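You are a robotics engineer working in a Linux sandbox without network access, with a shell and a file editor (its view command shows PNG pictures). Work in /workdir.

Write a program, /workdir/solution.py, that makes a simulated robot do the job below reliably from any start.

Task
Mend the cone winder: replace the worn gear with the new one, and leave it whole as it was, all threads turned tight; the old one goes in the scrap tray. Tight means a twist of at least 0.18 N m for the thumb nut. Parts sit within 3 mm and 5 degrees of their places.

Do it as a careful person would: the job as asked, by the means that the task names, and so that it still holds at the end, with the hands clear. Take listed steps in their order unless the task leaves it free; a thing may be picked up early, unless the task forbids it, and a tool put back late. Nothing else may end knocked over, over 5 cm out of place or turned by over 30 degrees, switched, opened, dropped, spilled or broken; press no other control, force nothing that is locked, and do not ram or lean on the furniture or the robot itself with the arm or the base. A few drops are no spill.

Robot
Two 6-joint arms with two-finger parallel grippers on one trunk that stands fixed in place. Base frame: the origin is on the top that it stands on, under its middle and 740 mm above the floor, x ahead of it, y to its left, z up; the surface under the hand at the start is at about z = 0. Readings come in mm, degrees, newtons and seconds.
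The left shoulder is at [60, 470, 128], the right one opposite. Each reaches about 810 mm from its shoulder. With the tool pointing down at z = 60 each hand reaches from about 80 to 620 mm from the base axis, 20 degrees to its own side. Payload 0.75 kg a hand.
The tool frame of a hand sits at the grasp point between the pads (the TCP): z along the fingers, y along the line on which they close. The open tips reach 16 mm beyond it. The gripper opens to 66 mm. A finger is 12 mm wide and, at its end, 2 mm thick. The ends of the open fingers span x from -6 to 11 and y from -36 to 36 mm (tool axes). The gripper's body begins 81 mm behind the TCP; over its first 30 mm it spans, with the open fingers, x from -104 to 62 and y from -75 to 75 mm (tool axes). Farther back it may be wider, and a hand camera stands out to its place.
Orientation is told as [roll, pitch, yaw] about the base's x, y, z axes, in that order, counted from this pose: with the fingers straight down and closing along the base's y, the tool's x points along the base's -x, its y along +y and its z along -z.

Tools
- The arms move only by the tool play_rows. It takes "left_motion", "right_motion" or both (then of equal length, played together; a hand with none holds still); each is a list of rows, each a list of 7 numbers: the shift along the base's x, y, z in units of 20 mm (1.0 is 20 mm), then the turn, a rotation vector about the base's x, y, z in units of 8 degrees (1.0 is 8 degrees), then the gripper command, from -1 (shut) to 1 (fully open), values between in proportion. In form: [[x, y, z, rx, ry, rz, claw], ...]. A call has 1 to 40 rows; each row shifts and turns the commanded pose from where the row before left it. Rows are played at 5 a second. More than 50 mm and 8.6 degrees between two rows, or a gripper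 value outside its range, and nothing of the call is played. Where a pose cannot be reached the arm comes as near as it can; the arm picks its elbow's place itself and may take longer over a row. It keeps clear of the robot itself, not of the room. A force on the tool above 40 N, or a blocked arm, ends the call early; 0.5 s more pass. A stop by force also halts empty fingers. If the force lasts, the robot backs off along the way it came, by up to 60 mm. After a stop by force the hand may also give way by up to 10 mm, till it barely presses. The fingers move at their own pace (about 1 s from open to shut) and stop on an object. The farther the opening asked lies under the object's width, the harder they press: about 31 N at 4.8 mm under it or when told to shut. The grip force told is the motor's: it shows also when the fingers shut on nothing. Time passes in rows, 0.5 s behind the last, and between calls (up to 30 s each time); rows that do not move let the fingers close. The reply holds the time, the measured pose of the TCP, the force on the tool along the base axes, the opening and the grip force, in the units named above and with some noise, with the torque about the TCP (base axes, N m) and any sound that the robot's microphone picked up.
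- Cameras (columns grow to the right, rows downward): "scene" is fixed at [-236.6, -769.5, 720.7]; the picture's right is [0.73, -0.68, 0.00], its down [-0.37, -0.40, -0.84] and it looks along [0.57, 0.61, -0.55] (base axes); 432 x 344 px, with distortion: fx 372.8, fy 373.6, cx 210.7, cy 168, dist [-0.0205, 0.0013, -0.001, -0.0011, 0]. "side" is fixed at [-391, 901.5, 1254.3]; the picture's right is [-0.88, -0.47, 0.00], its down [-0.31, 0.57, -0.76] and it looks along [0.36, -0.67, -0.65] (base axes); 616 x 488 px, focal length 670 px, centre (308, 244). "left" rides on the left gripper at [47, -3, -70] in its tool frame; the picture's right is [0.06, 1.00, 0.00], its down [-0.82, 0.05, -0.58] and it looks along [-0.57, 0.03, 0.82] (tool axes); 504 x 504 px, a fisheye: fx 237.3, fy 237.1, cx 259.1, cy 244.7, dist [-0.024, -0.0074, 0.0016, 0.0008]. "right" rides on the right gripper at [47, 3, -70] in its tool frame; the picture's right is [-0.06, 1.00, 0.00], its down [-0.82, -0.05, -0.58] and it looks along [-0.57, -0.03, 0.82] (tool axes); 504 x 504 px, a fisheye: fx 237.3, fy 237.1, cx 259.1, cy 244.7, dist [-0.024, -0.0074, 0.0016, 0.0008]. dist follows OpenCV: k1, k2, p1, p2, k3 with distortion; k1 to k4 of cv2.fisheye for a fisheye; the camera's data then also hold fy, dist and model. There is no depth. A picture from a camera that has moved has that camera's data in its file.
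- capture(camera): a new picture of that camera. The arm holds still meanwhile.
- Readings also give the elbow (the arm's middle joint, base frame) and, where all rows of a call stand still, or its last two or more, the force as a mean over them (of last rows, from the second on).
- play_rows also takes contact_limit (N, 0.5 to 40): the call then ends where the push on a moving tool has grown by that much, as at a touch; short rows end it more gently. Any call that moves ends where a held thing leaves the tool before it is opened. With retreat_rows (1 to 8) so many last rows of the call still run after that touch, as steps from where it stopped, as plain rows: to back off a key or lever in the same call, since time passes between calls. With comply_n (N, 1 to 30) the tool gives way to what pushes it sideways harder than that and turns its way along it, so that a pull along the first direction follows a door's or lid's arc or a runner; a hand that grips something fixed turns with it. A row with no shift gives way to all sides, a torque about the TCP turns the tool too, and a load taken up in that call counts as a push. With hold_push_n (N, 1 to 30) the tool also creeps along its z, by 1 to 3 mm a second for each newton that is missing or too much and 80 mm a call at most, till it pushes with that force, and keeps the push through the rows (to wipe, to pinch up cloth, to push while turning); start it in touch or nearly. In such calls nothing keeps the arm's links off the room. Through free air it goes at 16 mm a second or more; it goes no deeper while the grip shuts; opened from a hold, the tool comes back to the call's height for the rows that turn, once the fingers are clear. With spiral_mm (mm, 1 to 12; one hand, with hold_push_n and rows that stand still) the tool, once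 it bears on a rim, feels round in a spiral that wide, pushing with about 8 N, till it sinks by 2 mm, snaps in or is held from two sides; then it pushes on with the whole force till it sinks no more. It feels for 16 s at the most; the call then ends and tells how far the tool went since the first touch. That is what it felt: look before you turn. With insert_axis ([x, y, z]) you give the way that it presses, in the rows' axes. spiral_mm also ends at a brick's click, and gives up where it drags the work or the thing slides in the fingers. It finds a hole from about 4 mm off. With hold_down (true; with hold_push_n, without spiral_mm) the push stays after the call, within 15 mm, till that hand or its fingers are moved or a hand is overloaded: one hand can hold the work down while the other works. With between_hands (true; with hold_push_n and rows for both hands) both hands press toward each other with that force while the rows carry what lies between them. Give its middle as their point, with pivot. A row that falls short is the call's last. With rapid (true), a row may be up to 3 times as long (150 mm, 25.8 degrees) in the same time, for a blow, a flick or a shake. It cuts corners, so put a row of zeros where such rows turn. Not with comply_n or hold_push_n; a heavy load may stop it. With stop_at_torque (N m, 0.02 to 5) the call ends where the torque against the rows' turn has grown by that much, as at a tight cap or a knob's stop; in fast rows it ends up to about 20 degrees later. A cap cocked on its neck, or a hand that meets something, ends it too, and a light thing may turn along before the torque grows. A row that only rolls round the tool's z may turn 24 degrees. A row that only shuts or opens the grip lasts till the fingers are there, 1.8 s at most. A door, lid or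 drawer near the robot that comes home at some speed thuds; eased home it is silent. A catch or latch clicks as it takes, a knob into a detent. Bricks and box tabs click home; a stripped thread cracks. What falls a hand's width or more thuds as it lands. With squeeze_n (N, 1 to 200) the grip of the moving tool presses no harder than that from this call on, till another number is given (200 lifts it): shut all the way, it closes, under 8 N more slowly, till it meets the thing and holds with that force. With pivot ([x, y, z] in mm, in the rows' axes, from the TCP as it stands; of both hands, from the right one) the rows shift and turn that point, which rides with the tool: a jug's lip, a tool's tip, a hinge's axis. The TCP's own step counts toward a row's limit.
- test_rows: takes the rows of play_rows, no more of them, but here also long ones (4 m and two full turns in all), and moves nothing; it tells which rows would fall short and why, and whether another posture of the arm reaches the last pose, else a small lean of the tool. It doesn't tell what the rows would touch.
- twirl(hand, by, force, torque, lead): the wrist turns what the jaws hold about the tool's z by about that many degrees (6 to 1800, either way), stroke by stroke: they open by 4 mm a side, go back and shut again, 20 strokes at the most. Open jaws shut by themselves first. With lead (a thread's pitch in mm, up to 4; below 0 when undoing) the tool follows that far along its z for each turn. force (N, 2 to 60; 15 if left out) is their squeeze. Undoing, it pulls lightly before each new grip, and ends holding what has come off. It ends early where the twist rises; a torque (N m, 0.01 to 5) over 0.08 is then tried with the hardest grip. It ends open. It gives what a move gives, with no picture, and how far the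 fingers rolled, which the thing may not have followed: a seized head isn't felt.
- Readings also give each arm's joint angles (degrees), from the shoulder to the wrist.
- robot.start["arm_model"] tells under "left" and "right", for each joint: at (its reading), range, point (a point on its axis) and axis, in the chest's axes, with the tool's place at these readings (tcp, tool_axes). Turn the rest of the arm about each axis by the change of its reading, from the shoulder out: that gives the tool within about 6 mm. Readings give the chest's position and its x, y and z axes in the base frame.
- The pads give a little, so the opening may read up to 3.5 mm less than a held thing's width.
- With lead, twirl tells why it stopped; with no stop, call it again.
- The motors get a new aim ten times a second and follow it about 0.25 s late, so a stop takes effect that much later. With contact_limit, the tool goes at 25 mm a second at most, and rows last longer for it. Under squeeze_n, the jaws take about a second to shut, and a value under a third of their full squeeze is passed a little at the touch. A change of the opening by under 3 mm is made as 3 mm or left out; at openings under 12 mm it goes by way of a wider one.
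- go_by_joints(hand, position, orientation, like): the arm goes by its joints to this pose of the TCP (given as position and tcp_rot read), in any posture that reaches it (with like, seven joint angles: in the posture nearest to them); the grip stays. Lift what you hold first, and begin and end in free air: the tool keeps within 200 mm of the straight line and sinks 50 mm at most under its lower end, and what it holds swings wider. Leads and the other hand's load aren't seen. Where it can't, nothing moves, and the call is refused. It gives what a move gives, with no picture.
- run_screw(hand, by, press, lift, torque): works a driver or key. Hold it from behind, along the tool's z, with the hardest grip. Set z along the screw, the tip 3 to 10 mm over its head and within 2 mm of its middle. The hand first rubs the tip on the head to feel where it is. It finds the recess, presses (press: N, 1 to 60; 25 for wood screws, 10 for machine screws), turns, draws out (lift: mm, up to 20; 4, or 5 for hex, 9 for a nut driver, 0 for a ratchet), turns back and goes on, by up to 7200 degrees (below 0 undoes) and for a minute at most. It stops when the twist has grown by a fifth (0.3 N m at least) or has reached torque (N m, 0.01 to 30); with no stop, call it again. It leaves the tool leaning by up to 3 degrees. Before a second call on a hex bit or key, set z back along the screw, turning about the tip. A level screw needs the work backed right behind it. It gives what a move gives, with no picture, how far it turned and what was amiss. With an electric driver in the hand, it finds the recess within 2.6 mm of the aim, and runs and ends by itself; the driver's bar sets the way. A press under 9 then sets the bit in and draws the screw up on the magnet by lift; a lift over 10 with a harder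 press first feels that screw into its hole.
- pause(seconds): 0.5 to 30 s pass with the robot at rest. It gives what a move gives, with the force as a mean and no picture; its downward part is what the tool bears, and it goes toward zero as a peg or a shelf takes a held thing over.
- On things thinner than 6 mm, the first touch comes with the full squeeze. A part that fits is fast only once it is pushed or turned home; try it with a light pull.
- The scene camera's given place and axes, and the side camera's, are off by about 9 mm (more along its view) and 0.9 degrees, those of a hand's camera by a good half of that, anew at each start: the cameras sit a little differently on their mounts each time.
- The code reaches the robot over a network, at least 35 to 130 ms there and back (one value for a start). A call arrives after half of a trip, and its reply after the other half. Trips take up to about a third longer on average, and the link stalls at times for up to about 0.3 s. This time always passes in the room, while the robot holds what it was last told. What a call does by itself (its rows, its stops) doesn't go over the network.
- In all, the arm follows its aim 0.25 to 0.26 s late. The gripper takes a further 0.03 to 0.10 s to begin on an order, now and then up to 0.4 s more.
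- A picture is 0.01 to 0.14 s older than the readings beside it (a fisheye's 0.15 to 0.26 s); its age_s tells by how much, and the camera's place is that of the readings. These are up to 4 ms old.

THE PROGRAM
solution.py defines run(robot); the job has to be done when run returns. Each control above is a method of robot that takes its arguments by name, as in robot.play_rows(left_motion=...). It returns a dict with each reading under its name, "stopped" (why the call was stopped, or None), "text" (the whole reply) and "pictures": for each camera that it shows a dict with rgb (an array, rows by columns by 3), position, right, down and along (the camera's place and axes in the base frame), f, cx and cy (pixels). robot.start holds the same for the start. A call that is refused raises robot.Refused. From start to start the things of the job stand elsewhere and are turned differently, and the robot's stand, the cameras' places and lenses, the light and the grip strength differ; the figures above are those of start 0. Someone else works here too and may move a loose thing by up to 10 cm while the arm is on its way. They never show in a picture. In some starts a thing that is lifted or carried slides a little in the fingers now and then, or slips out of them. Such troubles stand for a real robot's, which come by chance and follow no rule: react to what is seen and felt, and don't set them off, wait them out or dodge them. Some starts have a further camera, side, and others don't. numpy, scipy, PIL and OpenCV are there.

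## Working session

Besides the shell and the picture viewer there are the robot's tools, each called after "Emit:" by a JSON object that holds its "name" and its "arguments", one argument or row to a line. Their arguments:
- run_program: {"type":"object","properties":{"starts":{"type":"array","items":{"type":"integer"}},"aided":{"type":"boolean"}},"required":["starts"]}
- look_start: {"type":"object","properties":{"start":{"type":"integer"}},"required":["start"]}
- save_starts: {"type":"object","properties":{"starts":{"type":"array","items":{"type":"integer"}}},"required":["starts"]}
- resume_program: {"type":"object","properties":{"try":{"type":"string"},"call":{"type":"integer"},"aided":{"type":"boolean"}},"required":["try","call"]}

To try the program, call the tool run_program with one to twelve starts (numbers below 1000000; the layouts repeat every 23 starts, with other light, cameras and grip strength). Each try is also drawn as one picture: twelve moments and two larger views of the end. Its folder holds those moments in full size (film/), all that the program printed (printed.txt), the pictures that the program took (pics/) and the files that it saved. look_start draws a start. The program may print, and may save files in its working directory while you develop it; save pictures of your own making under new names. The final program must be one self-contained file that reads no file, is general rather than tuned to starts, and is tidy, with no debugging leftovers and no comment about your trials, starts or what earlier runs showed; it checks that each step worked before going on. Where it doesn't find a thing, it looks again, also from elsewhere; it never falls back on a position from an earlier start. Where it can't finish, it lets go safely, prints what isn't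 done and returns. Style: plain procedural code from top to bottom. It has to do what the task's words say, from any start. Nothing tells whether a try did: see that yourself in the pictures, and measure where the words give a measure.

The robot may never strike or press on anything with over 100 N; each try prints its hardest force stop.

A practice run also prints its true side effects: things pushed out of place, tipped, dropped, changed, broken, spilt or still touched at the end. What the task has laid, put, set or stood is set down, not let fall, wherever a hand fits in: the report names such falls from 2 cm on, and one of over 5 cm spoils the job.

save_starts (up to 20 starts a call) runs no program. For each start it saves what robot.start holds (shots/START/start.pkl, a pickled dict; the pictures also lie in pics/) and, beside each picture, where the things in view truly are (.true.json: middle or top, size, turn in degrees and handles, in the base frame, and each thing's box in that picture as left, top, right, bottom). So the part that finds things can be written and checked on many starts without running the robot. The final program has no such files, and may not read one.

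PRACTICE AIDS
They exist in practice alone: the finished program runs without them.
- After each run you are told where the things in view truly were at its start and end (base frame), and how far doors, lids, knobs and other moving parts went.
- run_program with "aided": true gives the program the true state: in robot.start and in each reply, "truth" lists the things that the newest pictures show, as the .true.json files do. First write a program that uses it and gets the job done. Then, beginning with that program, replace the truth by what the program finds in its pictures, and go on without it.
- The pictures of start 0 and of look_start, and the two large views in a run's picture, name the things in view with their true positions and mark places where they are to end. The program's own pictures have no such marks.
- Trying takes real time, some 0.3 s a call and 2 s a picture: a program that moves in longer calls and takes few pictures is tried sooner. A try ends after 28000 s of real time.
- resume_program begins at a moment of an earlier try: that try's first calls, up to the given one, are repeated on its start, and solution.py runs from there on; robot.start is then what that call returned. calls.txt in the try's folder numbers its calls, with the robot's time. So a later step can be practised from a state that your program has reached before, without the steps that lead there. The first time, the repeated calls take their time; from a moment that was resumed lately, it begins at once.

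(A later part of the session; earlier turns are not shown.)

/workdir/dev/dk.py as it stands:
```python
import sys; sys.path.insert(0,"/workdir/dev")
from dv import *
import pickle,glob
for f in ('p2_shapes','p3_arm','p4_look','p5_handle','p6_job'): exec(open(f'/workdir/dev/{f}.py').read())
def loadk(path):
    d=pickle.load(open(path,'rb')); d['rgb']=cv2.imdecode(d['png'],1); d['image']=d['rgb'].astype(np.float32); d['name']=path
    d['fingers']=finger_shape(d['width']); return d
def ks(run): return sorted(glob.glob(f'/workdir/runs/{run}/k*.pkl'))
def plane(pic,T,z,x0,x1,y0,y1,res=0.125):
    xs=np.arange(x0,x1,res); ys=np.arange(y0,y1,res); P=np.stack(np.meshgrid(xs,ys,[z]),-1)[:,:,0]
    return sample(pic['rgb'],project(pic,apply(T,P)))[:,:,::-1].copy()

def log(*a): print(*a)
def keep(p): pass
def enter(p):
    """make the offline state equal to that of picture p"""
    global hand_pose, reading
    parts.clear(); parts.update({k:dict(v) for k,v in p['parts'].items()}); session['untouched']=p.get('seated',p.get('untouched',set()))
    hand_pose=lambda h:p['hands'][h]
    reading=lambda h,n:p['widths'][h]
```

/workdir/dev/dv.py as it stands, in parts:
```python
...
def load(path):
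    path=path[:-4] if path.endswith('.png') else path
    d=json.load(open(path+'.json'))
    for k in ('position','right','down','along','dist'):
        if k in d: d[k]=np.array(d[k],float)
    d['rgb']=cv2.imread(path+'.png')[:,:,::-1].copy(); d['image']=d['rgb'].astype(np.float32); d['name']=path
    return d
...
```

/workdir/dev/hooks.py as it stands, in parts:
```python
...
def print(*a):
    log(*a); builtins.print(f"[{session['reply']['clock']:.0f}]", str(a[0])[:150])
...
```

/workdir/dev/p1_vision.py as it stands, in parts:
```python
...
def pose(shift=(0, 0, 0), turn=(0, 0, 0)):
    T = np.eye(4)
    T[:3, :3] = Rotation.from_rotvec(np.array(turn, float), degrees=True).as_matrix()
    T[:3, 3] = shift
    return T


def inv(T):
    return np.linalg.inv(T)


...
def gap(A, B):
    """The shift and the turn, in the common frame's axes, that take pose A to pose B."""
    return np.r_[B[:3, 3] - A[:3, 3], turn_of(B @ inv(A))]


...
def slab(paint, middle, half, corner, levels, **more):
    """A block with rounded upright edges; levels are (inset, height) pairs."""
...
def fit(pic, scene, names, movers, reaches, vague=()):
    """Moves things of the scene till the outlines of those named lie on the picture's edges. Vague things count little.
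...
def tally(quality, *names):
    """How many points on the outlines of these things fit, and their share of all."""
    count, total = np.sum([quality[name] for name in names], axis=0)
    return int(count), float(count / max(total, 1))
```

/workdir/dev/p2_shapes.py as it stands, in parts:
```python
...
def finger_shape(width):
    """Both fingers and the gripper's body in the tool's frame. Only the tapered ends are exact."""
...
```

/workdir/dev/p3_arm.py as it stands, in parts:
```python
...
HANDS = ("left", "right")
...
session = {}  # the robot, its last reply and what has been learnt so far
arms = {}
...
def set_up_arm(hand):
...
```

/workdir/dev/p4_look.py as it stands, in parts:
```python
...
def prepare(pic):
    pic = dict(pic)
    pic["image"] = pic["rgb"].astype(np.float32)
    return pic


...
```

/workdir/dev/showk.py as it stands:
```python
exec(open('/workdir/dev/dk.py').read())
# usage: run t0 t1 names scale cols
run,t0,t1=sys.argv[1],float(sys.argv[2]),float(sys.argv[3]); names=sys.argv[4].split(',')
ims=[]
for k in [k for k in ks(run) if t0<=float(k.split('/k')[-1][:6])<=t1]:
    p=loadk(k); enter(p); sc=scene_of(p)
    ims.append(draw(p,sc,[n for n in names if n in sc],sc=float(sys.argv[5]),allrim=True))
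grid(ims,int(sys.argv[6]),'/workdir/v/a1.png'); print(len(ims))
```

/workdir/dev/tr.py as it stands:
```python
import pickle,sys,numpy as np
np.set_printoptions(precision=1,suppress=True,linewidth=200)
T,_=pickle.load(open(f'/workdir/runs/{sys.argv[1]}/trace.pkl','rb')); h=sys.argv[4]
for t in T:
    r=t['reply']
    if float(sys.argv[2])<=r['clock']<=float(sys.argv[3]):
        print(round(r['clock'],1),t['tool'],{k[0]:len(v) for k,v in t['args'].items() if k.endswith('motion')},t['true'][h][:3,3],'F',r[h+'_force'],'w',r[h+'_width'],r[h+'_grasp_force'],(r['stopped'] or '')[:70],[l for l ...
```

```bash
cd /workdir; cat dev/p1_vision.py
```

```text
import time
from collections import namedtuple

import cv2
import numpy as np
from scipy.spatial.transform import Rotation

# ---------------------------------------------------------------- poses (4 x 4, mm and degrees)

X, Y, Z = np.eye(3)


def pose(shift=(0, 0, 0), turn=(0, 0, 0)):
    T = np.eye(4)
    T[:3, :3] = Rotation.from_rotvec(np.array(turn, float), degrees=True).as_matrix()
    T[:3, 3] = shift
    return T


def inv(T):
    return np.linalg.inv(T)


def apply(T, points):
    return np.asarray(points, float) @ T[:3, :3].T + T[:3, 3]


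def turn_of(T):
    return Rotation.from_matrix(T[:3, :3]).as_rotvec(degrees=True)


def gap(A, B):
    """The shift and the turn, in the common frame's axes, that take pose A to pose B."""
    return np.r_[B[:3, 3] - A[:3, 3], turn_of(B @ inv(A))]


def moved(T, step):
    """Pose T shifted by step[:3] and turned about its own origin by step[3:], in the outer frame's axes."""
    out = pose(turn=step[3:]) @ T if len(step) > 3 else T.copy()
    out[:3, 3] = T[:3, 3] + step[:3]
    return out


def lowest(T, points):
    return apply(T, points)[:, 2].min()


def raised(T, height):
    return moved(T, height * Z)


def angle_between(a, b):
    return float(np.degrees(np.arctan2(size(np.cross(a, b)), a @ b)))


def wrapped(angle):
    return (angle + 180) % 360 - 180


def size(v):
    return float(np.linalg.norm(v))


def unit(v):
    return v / (np.linalg.norm(v, axis=-1, keepdims=True) + 1e-12)


# ---------------------------------------------------------------- the fisheye cameras


def camera_pose(pic):
    T = np.eye(4)
    u, _, v = np.linalg.svd(np.stack([pic["right"], pic["down"], pic["along"]], 1))
    T[:3, :3], T[:3, 3] = u @ v, pic["position"]
    return T


def lens(pic, angle):
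    k, a = pic["dist"], angle * angle
    return 1 + a * (k[0] + a * (k[1] + a * (k[2] + a * k[3])))


def project(pic, points):
    off = np.hypot(points[..., 0], points[..., 1]) + 1e-9
    angle = np.arctan2(off, points[..., 2])
    scale = angle * lens(pic, angle) / off
    return points[..., :2] * scale[..., None] * [pic["f"], pic["fy"]] + [pic["cx"], pic["cy"]]


def rays(pic, pixels):
    flat = (np.asarray(pixels, float) - [pic["cx"], pic["cy"]]) / [pic["f"], pic["fy"]]
    off = np.linalg.norm(flat, axis=-1) + 1e-9
    angle = off
    for _ in range(5):
        angle = off / lens(pic, angle)
    return np.concatenate([flat * (np.sin(angle) / off)[..., None], np.cos(angle)[..., None]], -1)


def in_view(pic, pixels, margin=8):
    rows, cols = pic["rgb"].shape[:2]
    u, v = pixels[..., 0], pixels[..., 1]
    inside = (u > margin) & (v > margin) & (u < cols - margin) & (v < rows - margin)
    return inside & (np.hypot(u - pic["cx"], v - pic["cy"]) < 252 - margin)


def sample(image, pixels):
    pixels = np.ascontiguousarray(pixels, np.float32)
    return cv2.remap(image, pixels[..., 0], pixels[..., 1], cv2.INTER_CUBIC, borderMode=cv2.BORDER_REPLICATE)


# ---------------------------------------------------------------- shapes: every thing is a list of convex solids

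PAINTS = {
    "wood": (205, 170, 115), "mat": (135, 146, 150), "teal": (45, 110, 112), "black": (52, 51, 54),
    "yellow": (180, 145, 60), "steel": (185, 182, 178), "brass": (185, 155, 70), "cream": (228, 218, 190),
    "shade": (85, 90, 90), "red": (190, 58, 55), "white": (240, 240, 236), "finger": (55, 55, 56), "hole": (40, 38, 36),
}
PAINT_NUMBER = {name: number for number, name in enumerate(PAINTS)}


def solid(paint, rings, step=2.5, trust=1.0):
    """A convex solid through rings of corners (bottom to top, anticlockwise), with points along its edges."""
    V = np.array(rings, float)
    N = np.roll(V, -1, 1)
    side = unit(np.cross(N[1:] - V[:-1], V[1:] - N[:-1]))
    cap = unit(np.cross(V, N).sum(1))
    faces = np.concatenate([np.broadcast_to(-cap[0], V[:1].shape), side, np.broadcast_to(cap[-1], V[:1].shape)])
    start = np.r_[V.reshape(-1, 3), V[:-1].reshape(-1, 3)]
    span = np.r_[(N - V).reshape(-1, 3), (V[1:] - V[:-1]).reshape(-1, 3)]
    one = np.r_[faces[:-1].reshape(-1, 3), side.reshape(-1, 3)]
    other = np.r_[faces[1:].reshape(-1, 3), np.roll(side, 1, 1).reshape(-1, 3)]
    counts = np.maximum(1, np.round(np.linalg.norm(span, axis=1) / step)).astype(int)
    edge = np.repeat(np.arange(len(span)), counts)
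    share = (np.arange(len(edge)) - np.repeat(np.cumsum(counts) - counts, counts) + 0.5) / counts[edge]
    corners = V.reshape(-1, 3)
    normals = np.r_[side.reshape(-1, 3), -cap[:1], cap[-1:]]
    middle = (corners.min(0) + corners.max(0)) / 2
    return {
        "paint": PAINT_NUMBER[paint], "trust": trust, "corners": corners, "normals": normals,
        "offsets": (corners @ normals.T).max(0), "middle": middle,
        "radius": np.linalg.norm(corners - middle, axis=1).max(), "edge": edge, "share": share,
        "points": start[edge] + span[edge] * share[:, None], "along": unit(span)[edge],
        "one": one[edge], "other": other[edge],
    }


def turned(paint, profile, y=0.0, sides=32, **more):
    """A solid of revolution from (radius, height) pairs."""
    a = np.arange(sides) * 2 * np.pi / sides
    return solid(paint, [np.c_[r * np.cos(a), y + r * np.sin(a), np.full(sides, z)] for r, z in profile], **more)


def slab(paint, middle, half, corner, levels, **more):
    """A block with rounded upright edges; levels are (inset, height) pairs."""
    rings = []
    for inset, z in levels:
        ring = []
        for quarter, signs in enumerate([(1, 1), (-1, 1), (-1, -1), (1, -1)]):
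            for a in np.linspace(0, np.pi / 2, 6 if corner > 3 else 2) + quarter * np.pi / 2:
                bend = max(corner - inset, 0.05)
                xy = np.array(signs) * (np.array(half) - inset - bend) + bend * np.array([np.cos(a), np.sin(a)])
                ring.append([*(xy + middle), z])
        rings.append(ring)
    return solid(paint, rings, **more)


def filling(solids, step=4.0):
    """Points along the edges of these solids and all through them."""
    points = []
    for s in solids:
        axes = [np.linspace(low, high, int((high - low) / step) + 2) for low, high in zip(s["corners"].min(0), s["corners"].max(0))]
        grid = np.stack(np.meshgrid(*axes), -1).reshape(-1, 3)
        points += [s["points"][::3], grid[(grid @ s["normals"].T < s["offsets"] + 0.1).all(1)]]
    return np.concatenate(points)


def cast(scene, directions):
    """For rays from the camera: the distance to the first solid that each meets, its paint and its thing's name.

    A scene holds, under each thing's name, its solids and its pose in the camera's frame.
    """
    depth = np.full(len(directions), 1e6)
    paint = np.full(len(directions), PAINT_NUMBER["wood"])
    thing = np.full(len(directions), "table", object)
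    for name, (solids, T) in scene.items():
        eye, local = inv(T)[:3, 3], directions @ T[:3, :3]
        for s in solids:
            to = s["middle"] - eye
            near = np.flatnonzero((local @ to) ** 2 >= to @ to - s["radius"] ** 2)
            if not len(near):
                continue
            slope = local[near] @ s["normals"].T
            reach = (s["offsets"] - s["normals"] @ eye) / np.where(np.abs(slope) < 1e-9, 1e-9, slope)
            enter = np.where(slope < 0, reach, 0).max(1)
            leave = np.where(slope >= 0, reach, 1e6).min(1)
            hit = (enter < leave) & (enter > 0) & (enter < depth[near])
            depth[near[hit]], paint[near[hit]], thing[near[hit]] = enter[hit], s["paint"], name
    return depth, paint, thing


# ---------------------------------------------------------------- fitting shapes to the edges in a picture


def tones(rgb):
    """Colours as brightness and two hue contrasts, on a scale where shading counts little."""
    c = np.log(np.maximum(np.asarray(rgb, np.float32), 0) + 12)
    r, g, b = c[..., 0], c[..., 1], c[..., 2]
    return np.stack([0.45 * (r + g + b) / 3, r - g, 0.8 * (g - b)], -1)


PAINT_TONES = tones(list(PAINTS.values()))


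def outline(pic, scene, names, clear=2.5):
    """Points on the visible outline of these things, with the change of colour expected across it."""
    rows = [np.zeros((0, 15))]
    for number, name in enumerate(names):
        solids, T = scene[name]
        eye = inv(T)[:3, 3]
        for s in solids:
            sight = eye - s["points"]
            rim = (((sight * s["one"]).sum(1) > 0) != ((sight * s["other"]).sum(1) > 0)) & (s["trust"] > 0)
            rows.append(np.c_[s["points"][rim], apply(T, s["points"][rim]), s["along"][rim] @ T[:3, :3].T,
                              (s["one"] + s["other"])[rim] @ T[:3, :3].T,
                              np.tile([s["paint"], s["trust"], number], (rim.sum(), 1))])
    table = np.concatenate(rows)
    table = table[in_view(pic, project(pic, table[:, 3:6]))]
    seen, owner = table[:, 3:6], table[:, 14].astype(int)
    pixels = project(pic, seen)
    way = unit(project(pic, seen + 0.1 * table[:, 6:9]) - pixels)
    normal = np.c_[way[:, 1], -way[:, 0]]
    normal *= np.sign(((project(pic, seen + 0.1 * table[:, 9:12]) - pixels) * normal).sum(1))[:, None]
    probes = pixels + np.array([-clear, -0.5, 0.5, clear])[:, None, None] * normal
    depth, paint, thing = [a.reshape(4, -1) for a in cast(scene, rays(pic, probes).reshape(-1, 3))]
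    change = PAINT_TONES[paint[2]] - PAINT_TONES[paint[1]]
    good = (thing[1] == np.array(names, object)[owner]) & (paint[1] == table[:, 12])
    good &= (paint[0] == paint[1]) & (paint[2] == paint[3])
    good &= (depth[2] > np.linalg.norm(seen, axis=1) - 3) & (np.linalg.norm(change, axis=1) > 0.07)
    return {"points": table[good, :3], "pixels": pixels[good], "normal": normal[good], "change": change[good],
            "trust": table[good, 13], "owner": owner[good], "scale": pic["f"] / np.linalg.norm(seen[good], axis=1)}


def find_edges(pic, line, reach):
    """How far along its normal each outline point finds the expected edge, and how clear that edge is (0 to 1)."""
    steps = np.arange(-reach - 3, reach + 3.01, 0.5)
    profile = sample(pic["image"], line["pixels"][:, None] + steps[None, :, None] * line["normal"][:, None])
    strength = np.linalg.norm(line["change"], axis=1)
    tone = tones(profile)
    jump = (tone[:, 7:-3] + tone[:, 8:-2] - tone[:, 3:-7] - tone[:, 2:-8])[:, 1:-1] / 2
    along = (jump * unit(line["change"])[:, None]).sum(2)
    score = (along - 0.4 * np.sqrt(np.maximum((jump ** 2).sum(2) - along ** 2, 0))) / strength[:, None]
    best = (score * np.exp(-0.3 * (steps[6:-6] / reach) ** 2)).argmax(1)
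    row = np.arange(len(best))
    clarity = np.clip(score[row, best] / 0.45, 0, 1) * (best > 0) * (best < score.shape[1] - 1)
    window = profile[row[:, None], best[:, None] + np.arange(13)]
    across = window[:, 9:11].mean(1) - window[:, 2:4].mean(1)
    grey = across.mean(1, keepdims=True)
    level = (window * (across - 0.6 * grey)[:, None]).sum(2)
    slope = np.maximum(level[:, 2:] - level[:, :-2], 0)[:, 1:-1]
    weight = np.maximum(slope - 0.5 * slope.max(1, keepdims=True), 0) + 1e-9
    offset = steps[best + 6] + (weight * np.linspace(-2, 2, 9)).sum(1) / weight.sum(1)
    return offset, np.where(clarity > 0.25, clarity, 0)


def fit(pic, scene, names, movers, reaches, vague=()):
    """Moves things of the scene till the outlines of those named lie on the picture's edges. Vague things count little.

    Each mover is (the things that move as one, the frame that they move in, how far they may be off in its axes).
    Returns the new scene, for each name how many points of its outline fit and how many it has, and the covariance
    of the movers' free steps.
    """
    spread = np.concatenate([mover[2] for mover in movers]).astype(float)
    free, steps = np.flatnonzero(spread), np.zeros(len(spread))

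    def scene_at(steps):
        out = dict(scene)
        for (things, frame, _), step in zip(movers, steps.reshape(-1, 6)):
            move = frame @ pose(step[:3], step[3:]) @ inv(frame)
            out.update({name: (out[name][0], move @ out[name][1]) for name in things})
        return out

    def misses(steps):
        now = scene_at(steps)
        T = np.array([now[name][1] for name in names])[line["owner"]]
        seen = np.einsum("nij,nj->ni", T[:, :3, :3], line["points"]) + T[:, :3, 3]
        return ((project(pic, seen) - goal) * line["normal"]).sum(1)

    for reach in reaches:
        line = outline(pic, scene_at(steps), names)
        if len(line["points"]) < 8:
            return scene, {name: (0, 0) for name in names}, np.diag(spread[free] ** 2)
        line["trust"] *= np.where([name in vague for name in names], 1.0 if reach > 4 else 0.03, 1.0)[line["owner"]]
        offset, clarity = find_edges(pic, line, reach)
        goal = line["pixels"] + offset[:, None] * line["normal"]
        miss = misses(steps)
        J = np.transpose([misses(steps + 0.01 * e) - miss for e in np.eye(len(steps))[free]]) / 0.01
        for tolerance in np.maximum(reach * np.array([0.6, 0.4, 0.25, 0.15, 0.15]), 0.5):
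            weight = line["trust"] * clarity / (1 + (miss / tolerance) ** 2) ** 1.5 / (4 * tolerance) ** 2
            stiff = 1 / spread[free] ** 2
            doubt = inv(J.T @ (J * weight[:, None]) + np.diag(stiff))
            steps[free] -= doubt @ (J.T @ (weight * miss) + stiff * steps[free])
            miss = misses(steps)
    fitting = (np.abs(miss) < np.maximum(1.0, 0.55 * line["scale"])) & (clarity > 0)
    quality = {name: (fitting[line["owner"] == n].sum(), (line["owner"] == n).sum()) for n, name in enumerate(names)}
    return scene_at(steps), quality, doubt


def tally(quality, *names):
    """How many points on the outlines of these things fit, and their share of all."""
    count, total = np.sum([quality[name] for name in names], axis=0)
    return int(count), float(count / max(total, 1))
```

```bash
cd /workdir; cat dev/p2_shapes.py
```

```text
# ---------------------------------------------------------------- the winder, its parts and the fingers
# The room's frame has its origin on the table under the winder's middle pin as it stands at first; y runs along the
# row of gears towards the crank, z is up. A part's own frame has its origin on its axis, in its underside.

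MAT_Z = 11.0
DRIVE_Y, SPINDLE_Y = 72.0, -50.0


def shaft_shape(y, gear_radius):
    return [turned("black", [(gear_radius, 32), (gear_radius, 40)], y, trust=0),
            turned("black", [(11, 40), (11, 56)], y),
            turned("black", [(5, 56), (5, 82.5)], y, trust=0),
            turned("steel", [(5.1, 82.5), (3.5, 84)], y, step=1)]


def gear_shape(paint, teeth=0):
    solids = [turned(paint, [(11, 8), (11, 24)]), *[turned("hole", [(4.2, z), (4.2, z + 0.05)], step=1) for z in (-0.05, 24)]]
    if not teeth:
        return solids + [turned(paint, [(32.5, 0), (32.5, 8)], sides=64, trust=0.3)]
    tooth = np.array([(29, -2.2, 0), (34, -0.85, 0), (34, 0.85, 0), (29, 2.2, 0)])
    rings = [apply(pose(turn=(0, 0, angle)), tooth) for angle in np.arange(teeth) * 360 / teeth]
    solids += [solid(paint, [ring, ring + 8 * Z], step=2) for ring in rings]
    return solids + [turned(paint, [(29.5, 0), (29.5, 8)], sides=64, trust=0)]


def tray_shape(half, corner):
    floor = slab("red", (0, 0), (half, half), corner, [(1.5, 0), (0, 4)])
    outer = floor["corners"][24:][[0, 2, 3, 5] + 6 * np.arange(4)[:, None]].reshape(-1, 3)
    inner = outer * (1 - 4 / half, 1 - 4 / half, 1)
    rings = np.stack([outer, np.roll(outer, -1, 0), np.roll(inner, -1, 0), inner], 1)
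    return [floor] + [solid("red", [ring, ring + 18 * Z]) for ring in rings]


SHAPES = {
    "board": [slab("mat", (64.9, -80.0), (139.0, 359.2), 0.1, [(0, 10.6), (0, 10.9)], step=5)],
    "base": [slab("teal", (0, 20), (52, 121.4), 15, [(0, 16.4), (0.7, 27.9), (1.2, 29), (2.3, 29.5)]),
             slab("shade", (0, 20), (51.7, 121.1), 15, [(0, 12), (0, 16.4)], trust=0),
             slab("teal", (0, 127.5), (15.6, 6.6), 2, [(0, 30), (0, 56), (1, 57)]),
             slab("teal", (0, -87.5), (15.6, 6.6), 2, [(0, 30), (0, 56), (1, 57)]),
             turned("steel", [(3.9, 30), (3.9, 77), (3, 78)], trust=0),
             *shaft_shape(DRIVE_Y, 42), *shaft_shape(SPINDLE_Y, 20)],
    "worn gear": gear_shape("yellow"),
    "new gear": gear_shape("white"),
    "bridge": [slab("steel", (0, 20), (15, 116), 0.1, [(0, -0.2), (0, 10)]),
               *[turned("hole", [(r, 10), (r, 10.05)], y, step=1) for r, y in ((5.55, SPINDLE_Y), (4.7, 0), (5.55, DRIVE_Y))]],
    "nut": [turned("brass", [(8.4, 0), (8.4, 5.2)]),
            turned("brass", [(12.9, 5.2), (13.4, 5.7), (13.4, 15.3), (12.4, 16.3)], sides=64),
            *[turned("hole", [(4, z), (4, z + 0.05)], step=1, trust=0.3) for z in (-0.05, 16.3)]],
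    "head": [turned("cream", [(22.5, 0), (23.2, 0.7), (23.2, 3), (22.5, 3.7)]),
             turned("cream", [(18.2, 3.7), (18.19, 15), (12.65, 65.3), (8.4, 70)])],
    "crank": [turned("red", [(12.3, 0), (13, 0.7), (13, 24.7), (12.3, 25.4)]),
              slab("red", (0, 23.3), (7.6, 23.3), 2, [(0, 18.1), (0, 23.7)]),
              turned("black", [(4.3, 24), (7.9, 32), (8.45, 49.7), (4.65, 54)], 38.1)],
    "tray": tray_shape(51.8, 11.5),
}
ROUND = ("worn gear", "new gear", "nut", "head")
TOOTHED = {"worn gear": gear_shape("yellow", 32), "new gear": gear_shape("white", 32)}
SEATS = {
    "worn gear": pose((0, 0, 32)), "new gear": pose((0, 0, 32)), "bridge": pose((0, 0, 57)), "nut": pose((0, 0, 67)),
    "head": pose((0, SPINDLE_Y, 69)), "crank": pose((0, DRIVE_Y, 69)),
}
CORNERS = {name: np.concatenate([s["corners"] for s in solids]) for name, solids in SHAPES.items()}
FILLINGS = {name: filling(SHAPES[name]) for name in [*SEATS, "tray"]}
ENTRIES = {"worn gear": 46, "new gear": 46, "bridge": 21, "nut": 11, "head": 15, "crank": 15}  # the pin's end over each seat
LOOSE = {"nut": 7.0, "head": 5.0, "crank": 3.0}  # how high over its seat a part rests when it is not made fast
ALL_ROUND = range(0, 360, 20)
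GEAR_RESTS = [((0, 0, 0), [0]), ((180, 0, 0), [0]), ((144, 0, 0), range(0, 360, 30))]
RESTS = {  # the tilts at which a part can lie, the upright one first, each with the turns that look different
    "worn gear": GEAR_RESTS, "new gear": GEAR_RESTS, "tray": [((0, 0, 0), range(0, 90, 10))],
    "bridge": [((0, 0, 0), range(0, 360, 6))],
    "nut": [((0, 0, 0), [0]), ((180, 0, 0), [0]), ((90, 0, 0), range(0, 360, 30)), ((48, 0, 0), range(0, 360, 30))],
    "head": [((0, 0, 0), [0]), ((99.7, 0, 0), ALL_ROUND)],
    "crank": [((-29, 0, 0), ALL_ROUND), ((-10.7, 89.4, 0), ALL_ROUND), ((-10.7, -89.4, 0), ALL_ROUND)],
}
SURROUNDINGS = [  # the table, and the room to be left for the leaflet and the other things beyond the board
    slab("wood", (0, 0), (900, 900), 0.1, [(0, -50), (0, 0)], step=1e4),
    solid("white", [[(x, -650, z), (430, -650, z), (430, -195, z), (x, -195, z)] for x, z in ((222, 0), (390, 275))], step=1e4),
    slab("white", (250, 450), (200, 148), 0.1, [(0, 0), (0, 122)], step=1e4),
]
TRUNK = [  # the robot's own foot and its pole, which leans back, in the base frame
    turned("black", [(48, 0), (48, 85)], sides=12, step=1e4),
    solid("black", [[(x + 25 * a, 25 * b, z) for a, b in ((1, 1), (-1, 1), (-1, -1), (1, -1))] for x, z in ((0, 85), (-130, 480))], step=1e4),
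]


def finger_shape(width):
    """Both fingers and the gripper's body in the tool's frame. Only the tapered ends are exact."""
    solids = []
    for side in (1, -1):
        def ring(z, back, front, inner, outer):
            low, high = sorted([side * (width / 2 + inner), side * (width / 2 + outer)])
            return [[back, low, z], [front, low, z], [front, high, z], [back, high, z]]

        solids += [
            solid("finger", [ring(-24, -15.4, 16.5, 3.8, 19.2), ring(16, -1.35, 8.55, 0, 1.6)], step=1),
            solid("finger", [ring(-85, -38, 30, 6, 36), ring(-24, -15.4, 16.5, 3.8, 19.2)], step=10, trust=0),
            solid("finger", [ring(-55, 0, 31, 6, 32), ring(-42, 0, 33, 5, 30), ring(-33, 0, 26, 4.5, 26)], step=10, trust=0),
        ]
    body = slab("finger", (-32, 0), (72, 75), 0.1, [(0, -260), (0, -78)], step=1e3, trust=0)
    camera = slab("finger", (50, 0), (20, 25), 0.1, [(0, -95), (0, -55)], step=1e3, trust=0)
    return solids + [body, camera]
```

Emit:
{"name": "save_starts", "arguments": {
  "starts": [110,112,200,201,202,203,204,205,206,207,208,209,210,211,212,213,214,215,216,217]
}}

```text
shots/110: start.pkl, pics/000_scene.true.json, pics/000_right.true.json, pics/000_left.true.json, pics/000_side.true.json
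shots/112: start.pkl, pics/000_scene.true.json, pics/000_right.true.json, pics/000_left.true.json, pics/000_side.true.json
shots/200: start.pkl, pics/000_scene.true.json, pics/000_right.true.json, pics/000_left.true.json, pics/000_side.true.json
shots/201: start.pkl, pics/000_scene.true.json, pics/000_right.true.json, pics/000_left.true.json, pics/000_side.true.json
shots/202: start.pkl, pics/000_scene.true.json, pics/000_right.true.json, pics/000_left.true.json, pics/000_side.true.json
shots/203: start.pkl, pics/000_scene.true.json, pics/000_right.true.json, pics/000_left.true.json, pics/000_side.true.json
shots/204: start.pkl, pics/000_scene.true.json, pics/000_right.true.json, pics/000_left.true.json, pics/000_side.true.json
shots/205: start.pkl, pics/000_scene.true.json, pics/000_right.true.json, pics/000_left.true.json, pics/000_side.true.json
shots/206: start.pkl, pics/000_scene.true.json, pics/000_right.true.json, pics/000_left.true.json, pics/000_side.true.json
shots/207: start.pkl, pics/000_scene.true.json, pics/000_right.true.json, pics/000_left.true.json, pics/000_side.true.json
shots/208: start.pkl, pics/000_scene.true.json, pics/000_right.true.json, pics/000_left.true.json, pics/000_side.true.json
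shots/209: start.pkl, pics/000_scene.true.json, pics/000_right.true.json, pics/000_left.true.json, pics/000_side.true.json
shots/210: start.pkl, pics/000_scene.true.json, pics/000_right.true.json, pics/000_left.true.json, pics/000_side.true.json
shots/211: start.pkl, pics/000_scene.true.json, pics/000_right.true.json, pics/000_left.true.json, pics/000_side.true.json
shots/212: start.pkl, pics/000_scene.true.json, pics/000_right.true.json, pics/000_left.true.json, pics/000_side.true.json
shots/213: start.pkl, pics/000_scene.true.json, pics/000_right.true.json, pics/000_left.true.json, pics/000_side.true.json
shots/214: start.pkl, pics/000_scene.true.json, pics/000_right.true.json, pics/000_left.true.json, pics/000_side.true.json
shots/215: start.pkl, pics/000_scene.true.json, pics/000_right.true.json, pics/000_left.true.json, pics/000_side.true.json
shots/216: start.pkl, pics/000_scene.true.json, pics/000_right.true.json, pics/000_left.true.json, pics/000_side.true.json
shots/217: start.pkl, pics/000_scene.true.json, pics/000_right.true.json, pics/000_left.true.json, pics/000_side.true.json
```

```bash
cd /workdir; nproc; cat dev/dv.py; python3 dev/tr.py 043_start110 655 680 right | cut -c1-250; ls runs/043_start110/film
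```

```text
2
import sys,json,os
sys.path.insert(0,'/workdir/dev')
exec(open('/workdir/dev/p1_vision.py').read())
np.set_printoptions(precision=2,suppress=True,linewidth=170)
def load(path):
    path=path[:-4] if path.endswith('.png') else path
    d=json.load(open(path+'.json'))
    for k in ('position','right','down','along','dist'):
        if k in d: d[k]=np.array(d[k],float)
    d['rgb']=cv2.imread(path+'.png')[:,:,::-1].copy(); d['image']=d['rgb'].astype(np.float32); d['name']=path
    return d
def draw(pic,scene,whiches,sc=3,crop=None,edges=True,allrim=False):
    im=cv2.resize(pic['rgb'][:,:,::-1],None,fx=sc,fy=sc,interpolation=cv2.INTER_CUBIC)
    def pt(p): return tuple(int(round(x)) for x in (np.array(p)+0.5)*sc-0.5)
    for w in whiches:
        if allrim:
            solids,T=scene[w]; eye=inv(T)[:3,3]
            for s in solids:
                sight=eye-s['points']; rim=((sight*s['one']).sum(1)>0)!=((sight*s['other']).sum(1)>0)
                for p in project(pic,apply(T,s['points'][rim])): cv2.circle(im,pt(p),1,(255,0,255),-1)
            continue
        L=outline(pic,scene,[w])
        if not len(L['points']): continue
        o,c=find_edges(pic,L,2)
        for p,n,oo,cc in zip(L['pixels'],L['normal'],o,c):
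            col=(0,255,0) if cc>0 and abs(oo)<0.5 else (0,200,255) if cc>0 and abs(oo)<1 else (0,0,255) if cc>0 else (255,0,255)
            cv2.circle(im,pt(p),1,col,-1)
    if crop: im=im[int(crop[1]*sc):int(crop[3]*sc),int(crop[0]*sc):int(crop[2]*sc)]
    cv2.putText(im,pic.get('name','')[-22:],(3,14),0,0.5,(0,255,255),1)
    return im
def grid(ims,cols,out):
    h=max(i.shape[0] for i in ims);w=max(i.shape[1] for i in ims); rows=(len(ims)+cols-1)//cols
    M=np.zeros((rows*h,cols*w,3),np.uint8)
    for k,i in enumerate(ims): M[k//cols*h:k//cols*h+i.shape[0],k%cols*w:k%cols*w+i.shape[1]]=i
    cv2.imwrite(out,M)
656.4 play_rows {'r': 5} [ -22.8 -151.6   50.2] F [-0.2, 0.8, 1.1] w 60.9 32.6  []
657.8 play_rows {'r': 4} [ -22.3 -151.3   44.9] F [-0.8, 0.1, 1.5] w 60.9 33.1  []
659.0 play_rows {'r': 3} [ -22.2 -150.9   44.7] F [-2.6, -1.8, 9.4] w 60.9 33.0  []
659.7 play_rows {'r': 1} [ -22.1 -150.2   44.9] F [0.7, 0.7, -0.3] w 60.9 33.1  []
660.5 play_rows {'r': 1} [ -22.3 -150.5   44.7] F [0.8, -1.6, -0.4] w 66.1 0.1  []
662.3 play_rows {'r': 6} [ -55.5 -156.3   74.9] F [0.2, 3.3, -1.5] w 66.1 0.1  []
663.0 play_rows {'r': 1} [ -55.7 -156.4   75. ] F [0.5, 4.7, -1.7] w 66.1 0.2  []
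671.8 play_rows {'r': 40} [ -20.4 -171.4  140.6] F [-0.9, -3.5, -2.1] w 66.1 0.1  []
677.5 play_rows {'r': 26} [   2.2 -180.6  131.8] F [-0.1, 0.6, 1.4] w 66.1 0.1  []
678.3 go_by_joints {} [   2.3 -180.8  131.2] F [0.6, 2.2, 0.8] w 66.1 0.1  []
00_0s.png
01_30s.png
02_74s.png
03_108s.png
04_162s.png
05_207s.png
06_289s.png
07_358s.png
08_499s.png
09_624s.png
10_815s.png
11_889s.png
```

```bash
cd /workdir; cat > /tmp/m1.py <<'EOF'
exec(open('/workdir/dev/dk.py').read())
import time as _t
def log(*a): pass
def fm(hand,pic,shifts,spread0,reaches0):
    given = inv(arms[hand]["given mount"])
    backdrop = [slab("mat", (0, 0), (3000, 3000), 1, [(0, 200), (0, 210)], step=1e4, trust=0)]
    def fitted(T, spread, reaches):
        scene = {hand: (pic["fingers"], T), "backdrop": (backdrop, given)}
        scene, quality, _ = fit(pic, scene, [hand], [([hand], T, spread)], reaches)
        return (*tally(quality, hand), scene[hand][1])
    tries = [fitted(given @ pose(shift), spread0, reaches0) for shift in shifts]
    best=max(tries, key=lambda found: found[0])
    count, share, T = fitted(best[2], (2, 2, 2, 0.3, 0.3, 0.3), (4, 2, 2))
    return count,round(share,2),sum(t[1]>0.85 for t in tries),gap(arms[hand]["given mount"], inv(T))
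old=np.r_[np.zeros((1, 3)), 5 * np.eye(3), -5 * np.eye(3)]
new=np.array([(x,y,z) for x in (-8,0,8) for y in (-7,0,7) for z in (-8,0,8)])
for n in sys.argv[1:]:
    st=pickle.load(open(f'/workdir/shots/{n}/start.pkl','rb')); session['reply']=st
    for h in HANDS:
        set_up_arm(h); pic=prepare(st['pictures'][h]); pic['fingers']=finger_shape(66)
        t=_t.time(); a=fm(h,pic,old,(4,4,4,.1,.1,.1),(14,8,4,2)); t1=_t.time(); b=fm(h,pic,new,(5,5,5,.1,.1,.1),(14,8,4,2))
        print(n,h,a[:3],b,round(t1-t,1),round(_t.time()-t1,1))
EOF
python3 /tmp/m1.py 110 112 $(seq 200 217) $(seq 0 25)
```

```text
110 left (95, 0.51, 0) (194, 1.0, 4, array([-8.81,  3.12,  7.33,  0.1 ,  0.15, -0.25])) 0.1 0.5
110 right (183, 0.99, 3) (183, 0.99, 4, array([-0.81,  2.07, -6.92,  0.16,  0.01, -0.13])) 0.1 0.5
112 left (134, 0.69, 0) (183, 0.99, 2, array([  8.55,   0.54, -13.74,  -0.1 ,  -0.12,   0.07])) 0.1 0.5
112 right (132, 0.68, 0) (131, 0.68, 0, array([-2.81, -1.26,  7.41, -0.05, -0.11, -0.  ])) 0.1 0.5
200 left (139, 0.72, 0) (184, 1.0, 1, array([ 11.53,   1.46, -18.81,   0.03,   0.06,  -0.01])) 0.1 0.5
200 right (129, 0.68, 0) (169, 0.88, 2, array([-0.78,  4.88,  5.68,  0.14,  0.14, -0.16])) 0.1 0.5
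201 left (95, 0.5, 0) (198, 1.0, 2, array([-10.08,   2.75,  15.37,  -0.15,   0.17,  -0.01])) 0.1 0.5
201 right (160, 0.85, 1) (160, 0.85, 1, array([-2.03,  5.79,  0.82,  0.03,  0.01,  0.01])) 0.1 0.6
202 left (136, 0.71, 0) (138, 0.71, 0, array([-3.67,  2.47,  9.34,  0.07,  0.02, -0.06])) 0.2 0.5
202 right (171, 0.92, 3) (171, 0.92, 7, array([ 5.94,  4.34, -5.74,  0.  , -0.04,  0.02])) 0.1 0.5
203 left (189, 1.0, 5) (189, 1.0, 9, array([ 2.85,  1.33,  0.44, -0.18,  0.07,  0.18])) 0.1 0.5
203 right (153, 0.8, 0) (153, 0.8, 0, array([-5.99,  3.23,  2.71,  0.01,  0.01, -0.2 ])) 0.1 0.5
204 left (187, 0.99, 7) (187, 0.99, 6, array([-0.75,  1.15,  0.56, -0.15, -0.03,  0.19])) 0.1 0.5
204 right (183, 0.96, 4) (183, 0.96, 4, array([ 3.96,  0.36,  0.4 , -0.04,  0.1 ,  0.11])) 0.1 0.5
205 left (190, 1.0, 6) (190, 1.0, 6, array([-3.05,  0.52,  0.79, -0.04, -0.16,  0.1 ])) 0.1 0.5
205 right (186, 0.99, 3) (186, 0.99, 6, array([ 5.62, -3.08, -3.29, -0.15,  0.06,  0.3 ])) 0.1 0.5
206 left (188, 0.97, 2) (188, 0.97, 5, array([-3.05,  2.72,  8.8 , -0.16, -0.12,  0.08])) 0.1 0.4
206 right (179, 0.95, 4) (179, 0.95, 4, array([-3.86,  2.95,  0.98, -0.04,  0.01, -0.02])) 0.1 0.5
207 left (189, 0.99, 7) (189, 0.99, 7, array([ 1.08, -0.9 ,  1.35, -0.03, -0.12,  0.02])) 0.1 0.5
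207 right (125, 0.65, 0) (131, 0.7, 0, array([ 6.61,  3.1 , -7.3 , -0.09, -0.  ,  0.1 ])) 0.1 0.5
208 left (186, 1.0, 3) (186, 1.0, 5, array([ 5.63,  0.12, -5.36,  0.1 , -0.08, -0.09])) 0.1 0.5
208 right (148, 0.79, 0) (148, 0.79, 0, array([ 0.85, -0.7 , -5.13, -0.01,  0.  ,  0.1 ])) 0.1 0.5
209 left (103, 0.54, 0) (186, 1.0, 4, array([10.  ,  5.17, -6.98, -0.09,  0.09,  0.02])) 0.1 0.5
209 right (133, 0.7, 0) (131, 0.69, 0, array([ 5.52,  2.59,  2.04, -0.08,  0.01,  0.13])) 0.1 0.5
210 left (193, 1.0, 6) (193, 1.0, 4, array([ 1.34,  0.51,  5.34, -0.11, -0.05,  0.15])) 0.1 0.4
210 right (190, 1.0, 3) (190, 1.0, 3, array([-4.68, -0.91,  0.65,  0.23,  0.07, -0.38])) 0.1 0.5
211 left (187, 0.99, 7) (187, 0.99, 6, array([ 0.98,  0.21, -1.91, -0.  ,  0.11, -0.08])) 0.1 0.4
211 right (177, 0.93, 1) (177, 0.93, 4, array([10.89, -0.83, -2.87,  0.03, -0.02, -0.18])) 0.1 0.5
212 left (188, 1.0, 3) (188, 1.0, 7, array([-1.14,  5.98, -2.72, -0.19,  0.02,  0.07])) 0.1 0.5
212 right (185, 0.96, 1) (185, 0.96, 3, array([-6.45, -3.6 ,  3.17, -0.04, -0.04,  0.05])) 0.1 0.5
213 left (187, 0.99, 5) (187, 0.99, 7, array([-3.88, -0.7 , -2.38,  0.05, -0.06, -0.32])) 0.1 0.4
213 right (190, 1.0, 6) (190, 1.0, 7, array([-2.44,  0.56,  0.6 , -0.05, -0.07,  0.1 ])) 0.1 0.4
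214 left (186, 0.99, 4) (186, 0.99, 7, array([-4.6 , -1.3 , -4.39, -0.2 , -0.  ,  0.2 ])) 0.1 0.4
214 right (178, 0.92, 4) (178, 0.92, 4, array([ 0.73, -2.82,  7.73, -0.09, -0.03,  0.15])) 0.2 0.5
215 left (178, 0.95, 3) (178, 0.95, 6, array([-4.69,  0.02, -1.25, -0.23, -0.02,  0.31])) 0.1 0.5
215 right (184, 0.99, 3) (184, 0.99, 5, array([-2.08,  0.97, -9.63, -0.03,  0.11,  0.15])) 0.2 0.5
216 left (188, 1.0, 5) (188, 1.0, 10, array([ 3.62,  3.5 , -1.55, -0.13,  0.02,  0.06])) 0.1 0.5
216 right (189, 1.0, 5) (189, 1.0, 8, array([ 3.97,  3.73,  0.21, -0.19, -0.04,  0.2 ])) 0.1 0.5
217 left (131, 0.7, 0) (179, 0.97, 4, array([ 9.58,  0.55, -9.56, -0.17,  0.02,  0.14])) 0.1 0.5
217 right (184, 0.99, 4) (184, 0.99, 4, array([-1.35, -3.15, -5.43, -0.16, -0.1 ,  0.29])) 0.1 0.5
0 left (184, 0.99, 1) (184, 0.99, 5, array([ 7.17,  2.26, -5.64, -0.14, -0.02,  0.07])) 0.2 0.5
0 right (186, 1.0, 1) (186, 1.0, 0, array([ 4.9 , -2.88, -5.77, -0.2 ,  0.02,  0.37])) 0.1 0.4
1 left (189, 1.0, 2) (189, 1.0, 6, array([ 6.33,  5.51,  0.22, -0.32, -0.02,  0.32])) 0.1 0.5
1 right (191, 1.0, 4) (191, 1.0, 4, array([-3.58,  2.84,  2.17,  0.07,  0.13,  0.06])) 0.2 0.5
2 left (193, 0.99, 2) (193, 0.99, 3, array([-0.21,  0.98,  8.36,  0.2 , -0.02, -0.3 ])) 0.1 0.5
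2 right (178, 0.92, 5) (178, 0.92, 2, array([-0.1 , -1.36,  6.27,  0.08, -0.02, -0.06])) 0.1 0.5
3 left (188, 1.0, 4) (188, 1.0, 9, array([ 2.94,  3.49, -2.26, -0.14,  0.05,  0.19])) 0.1 0.5
3 right (190, 1.0, 6) (190, 1.0, 5, array([-2.12, -1.82,  1.25,  0.02,  0.1 , -0.08])) 0.2 0.5
4 left (195, 0.99, 1) (195, 0.99, 4, array([-4.49, -1.31, 10.77, -0.07, -0.08, -0.1 ])) 0.1 0.5
4 right (190, 1.0, 6) (190, 1.0, 5, array([-3.41, -2.65,  0.41, -0.  ,  0.18, -0.02])) 0.1 0.5
5 left (187, 0.99, 5) (187, 0.99, 8, array([ 4.45, -1.03, -2.52, -0.15,  0.13,  0.12])) 0.1 0.5
5 right (186, 0.98, 6) (186, 0.98, 6, array([ 3.98, -1.42, -2.32,  0.19, -0.02, -0.13])) 0.1 0.5
6 left (190, 0.99, 7) (190, 0.99, 7, array([-1.87, -0.38,  4.08,  0.11, -0.08, -0.17])) 0.1 0.5
6 right (179, 0.95, 6) (179, 0.95, 7, array([ 1.26,  2.72,  0.85, -0.04, -0.04,  0.12])) 0.1 0.5
7 left (187, 0.99, 2) (187, 0.99, 5, array([ 6.67,  2.97, -2.66,  0.22,  0.06, -0.33])) 0.1 0.5
7 right (179, 0.94, 3) (179, 0.94, 3, array([-3.39, -1.43,  3.67,  0.09,  0.03, -0.  ])) 0.1 0.5
8 left (184, 1.0, 3) (184, 1.0, 7, array([ 2.45, -0.53, -8.4 , -0.06, -0.04,  0.06])) 0.1 0.5
8 right (159, 0.82, 0) (159, 0.82, 0, array([-3.56, -0.06,  8.32, -0.12, -0.12,  0.21])) 0.1 0.5
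9 left (189, 1.0, 3) (189, 1.0, 7, array([ 4.97,  4.52, -0.73, -0.02, -0.07, -0.1 ])) 0.1 0.5
9 right (178, 0.94, 2) (178, 0.94, 6, array([ 1.75,  7.14,  1.75,  0.05, -0.13, -0.11])) 0.1 0.5
10 left (189, 1.0, 6) (189, 1.0, 6, array([-0.93, -1.89, -0.83,  0.12, -0.1 , -0.28])) 0.1 0.5
10 right (168, 0.89, 4) (168, 0.89, 4, array([-0.8 , -4.49, -3.11, -0.13,  0.07,  0.23])) 0.1 0.5
11 left (193, 1.0, 3) (193, 1.0, 5, array([-2.92,  0.84,  7.83,  0.03,  0.03, -0.19])) 0.1 0.5
11 right (182, 0.97, 5) (182, 0.97, 9, array([ 3.91,  3.15, -3.41, -0.05, -0.02,  0.07])) 0.1 0.5
12 left (189, 1.0, 1) (184, 0.97, 0, array([-2.27,  0.86, -0.31, -0.26, -0.02,  0.31])) 0.1 0.5
12 right (173, 0.92, 2) (173, 0.92, 2, array([-2.24, -0.51, -1.98,  0.16,  0.05, -0.22])) 0.1 0.5
13 left (187, 0.98, 5) (187, 0.98, 6, array([-2.05, -2.78,  2.43, -0.1 , -0.05,  0.11])) 0.1 0.5
13 right (186, 0.98, 3) (186, 0.98, 8, array([ 6.35,  2.22, -0.04, -0.19, -0.05,  0.21])) 0.1 0.5
14 left (186, 0.98, 5) (186, 0.98, 5, array([-2.71, -3.09, -0.54,  0.1 , -0.04, -0.18])) 0.1 0.5
14 right (188, 1.0, 2) (188, 1.0, 5, array([ 6.75, -3.71, -3.09,  0.19, -0.04, -0.14])) 0.1 0.5
15 left (188, 1.0, 5) (188, 1.0, 6, array([ 0.86,  2.86, -1.74,  0.03, -0.06, -0.11])) 0.1 0.5
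15 right (189, 1.0, 6) (189, 1.0, 5, array([-2.57, -1.74, -0.43, -0.11, -0.09,  0.08])) 0.1 0.5
16 left (183, 0.98, 1) (183, 0.98, 4, array([ 9.57, -0.88, -5.11, -0.24,  0.07,  0.27])) 0.1 0.5
16 right (133, 0.7, 0) (144, 0.73, 0, array([-7.58, -1.46, 14.64, -0.08,  0.01, -0.03])) 0.1 0.5
17 left (184, 0.98, 2) (184, 0.98, 7, array([-5.84,  1.11, -3.65, -0.02, -0.13, -0.12])) 0.1 0.5
17 right (170, 0.91, 7) (170, 0.91, 5, array([ 1.02, -0.35, -5.01, -0.03, -0.04,  0.06])) 0.1 0.5
18 left (191, 0.99, 4) (191, 0.99, 8, array([-3.98,  2.94,  4.45, -0.21, -0.05,  0.23])) 0.1 0.5
18 right (169, 0.9, 0) (169, 0.9, 0, array([ 5.85,  0.92, -3.24, -0.17, -0.05,  0.17])) 0.1 0.5
19 left (192, 1.0, 7) (192, 1.0, 5, array([-1.47,  2.33,  4.17, -0.07, -0.01, -0.1 ])) 0.1 0.6
19 right (181, 0.96, 5) (181, 0.96, 6, array([ 2.87, -1.44, -1.14,  0.01, -0.07,  0.12])) 0.1 0.5
20 left (191, 1.0, 6) (191, 1.0, 7, array([-2.78,  0.24,  3.88, -0.1 , -0.18,  0.13])) 0.1 0.5
20 right (131, 0.69, 0) (149, 0.8, 0, array([ 7.88,  8.56, -6.55, -0.07, -0.01,  0.08])) 0.1 0.5
21 left (187, 1.0, 5) (187, 1.0, 8, array([ 4.27,  0.72, -3.27, -0.19,  0.06,  0.1 ])) 0.1 0.5
21 right (132, 0.7, 0) (168, 0.91, 2, array([ 3.26,  6.04, -7.44, -0.1 ,  0.01,  0.19])) 0.1 0.5
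22 left (188, 1.0, 7) (188, 1.0, 6, array([ 2.54, -0.45, -1.97, -0.15, -0.09,  0.22])) 0.1 0.5
22 right (191, 0.98, 1) (191, 0.98, 2, array([ 0.21, -0.42,  8.93,  0.2 , -0.03, -0.37])) 0.1 0.5
23 left (131, 0.68, 0) (188, 1.0, 5, array([ 6.28,  6.92, -2.03,  0.09, -0.03, -0.22])) 0.1 0.5
23 right (190, 1.0, 1) (190, 1.0, 7, array([-7.82,  0.18, -0.66, -0.05,  0.  ,  0.02])) 0.1 0.5
24 left (189, 1.0, 6) (189, 1.0, 5, array([ 5.03, -1.43,  0.32,  0.11, -0.1 , -0.23])) 0.1 0.5
24 right (185, 0.97, 4) (185, 0.97, 6, array([-3.33, -2.43,  2.59, -0.14,  0.02,  0.25])) 0.1 0.5
25 left (87, 0.47, 0) (183, 0.93, 2, array([-9.87, -0.39, 13.44,  0.02, -0.13, -0.24])) 0.1 0.5
25 right (114, 0.59, 0) (136, 0.69, 0, array([-4.16, -4.81, 15.49,  0.03, -0.17, -0.04])) 0.1 0.5
```

```bash
cd /workdir; python3 dev/showk.py 043_start110 610 690 "worn gear" 0.9 3
```

```text
11
```

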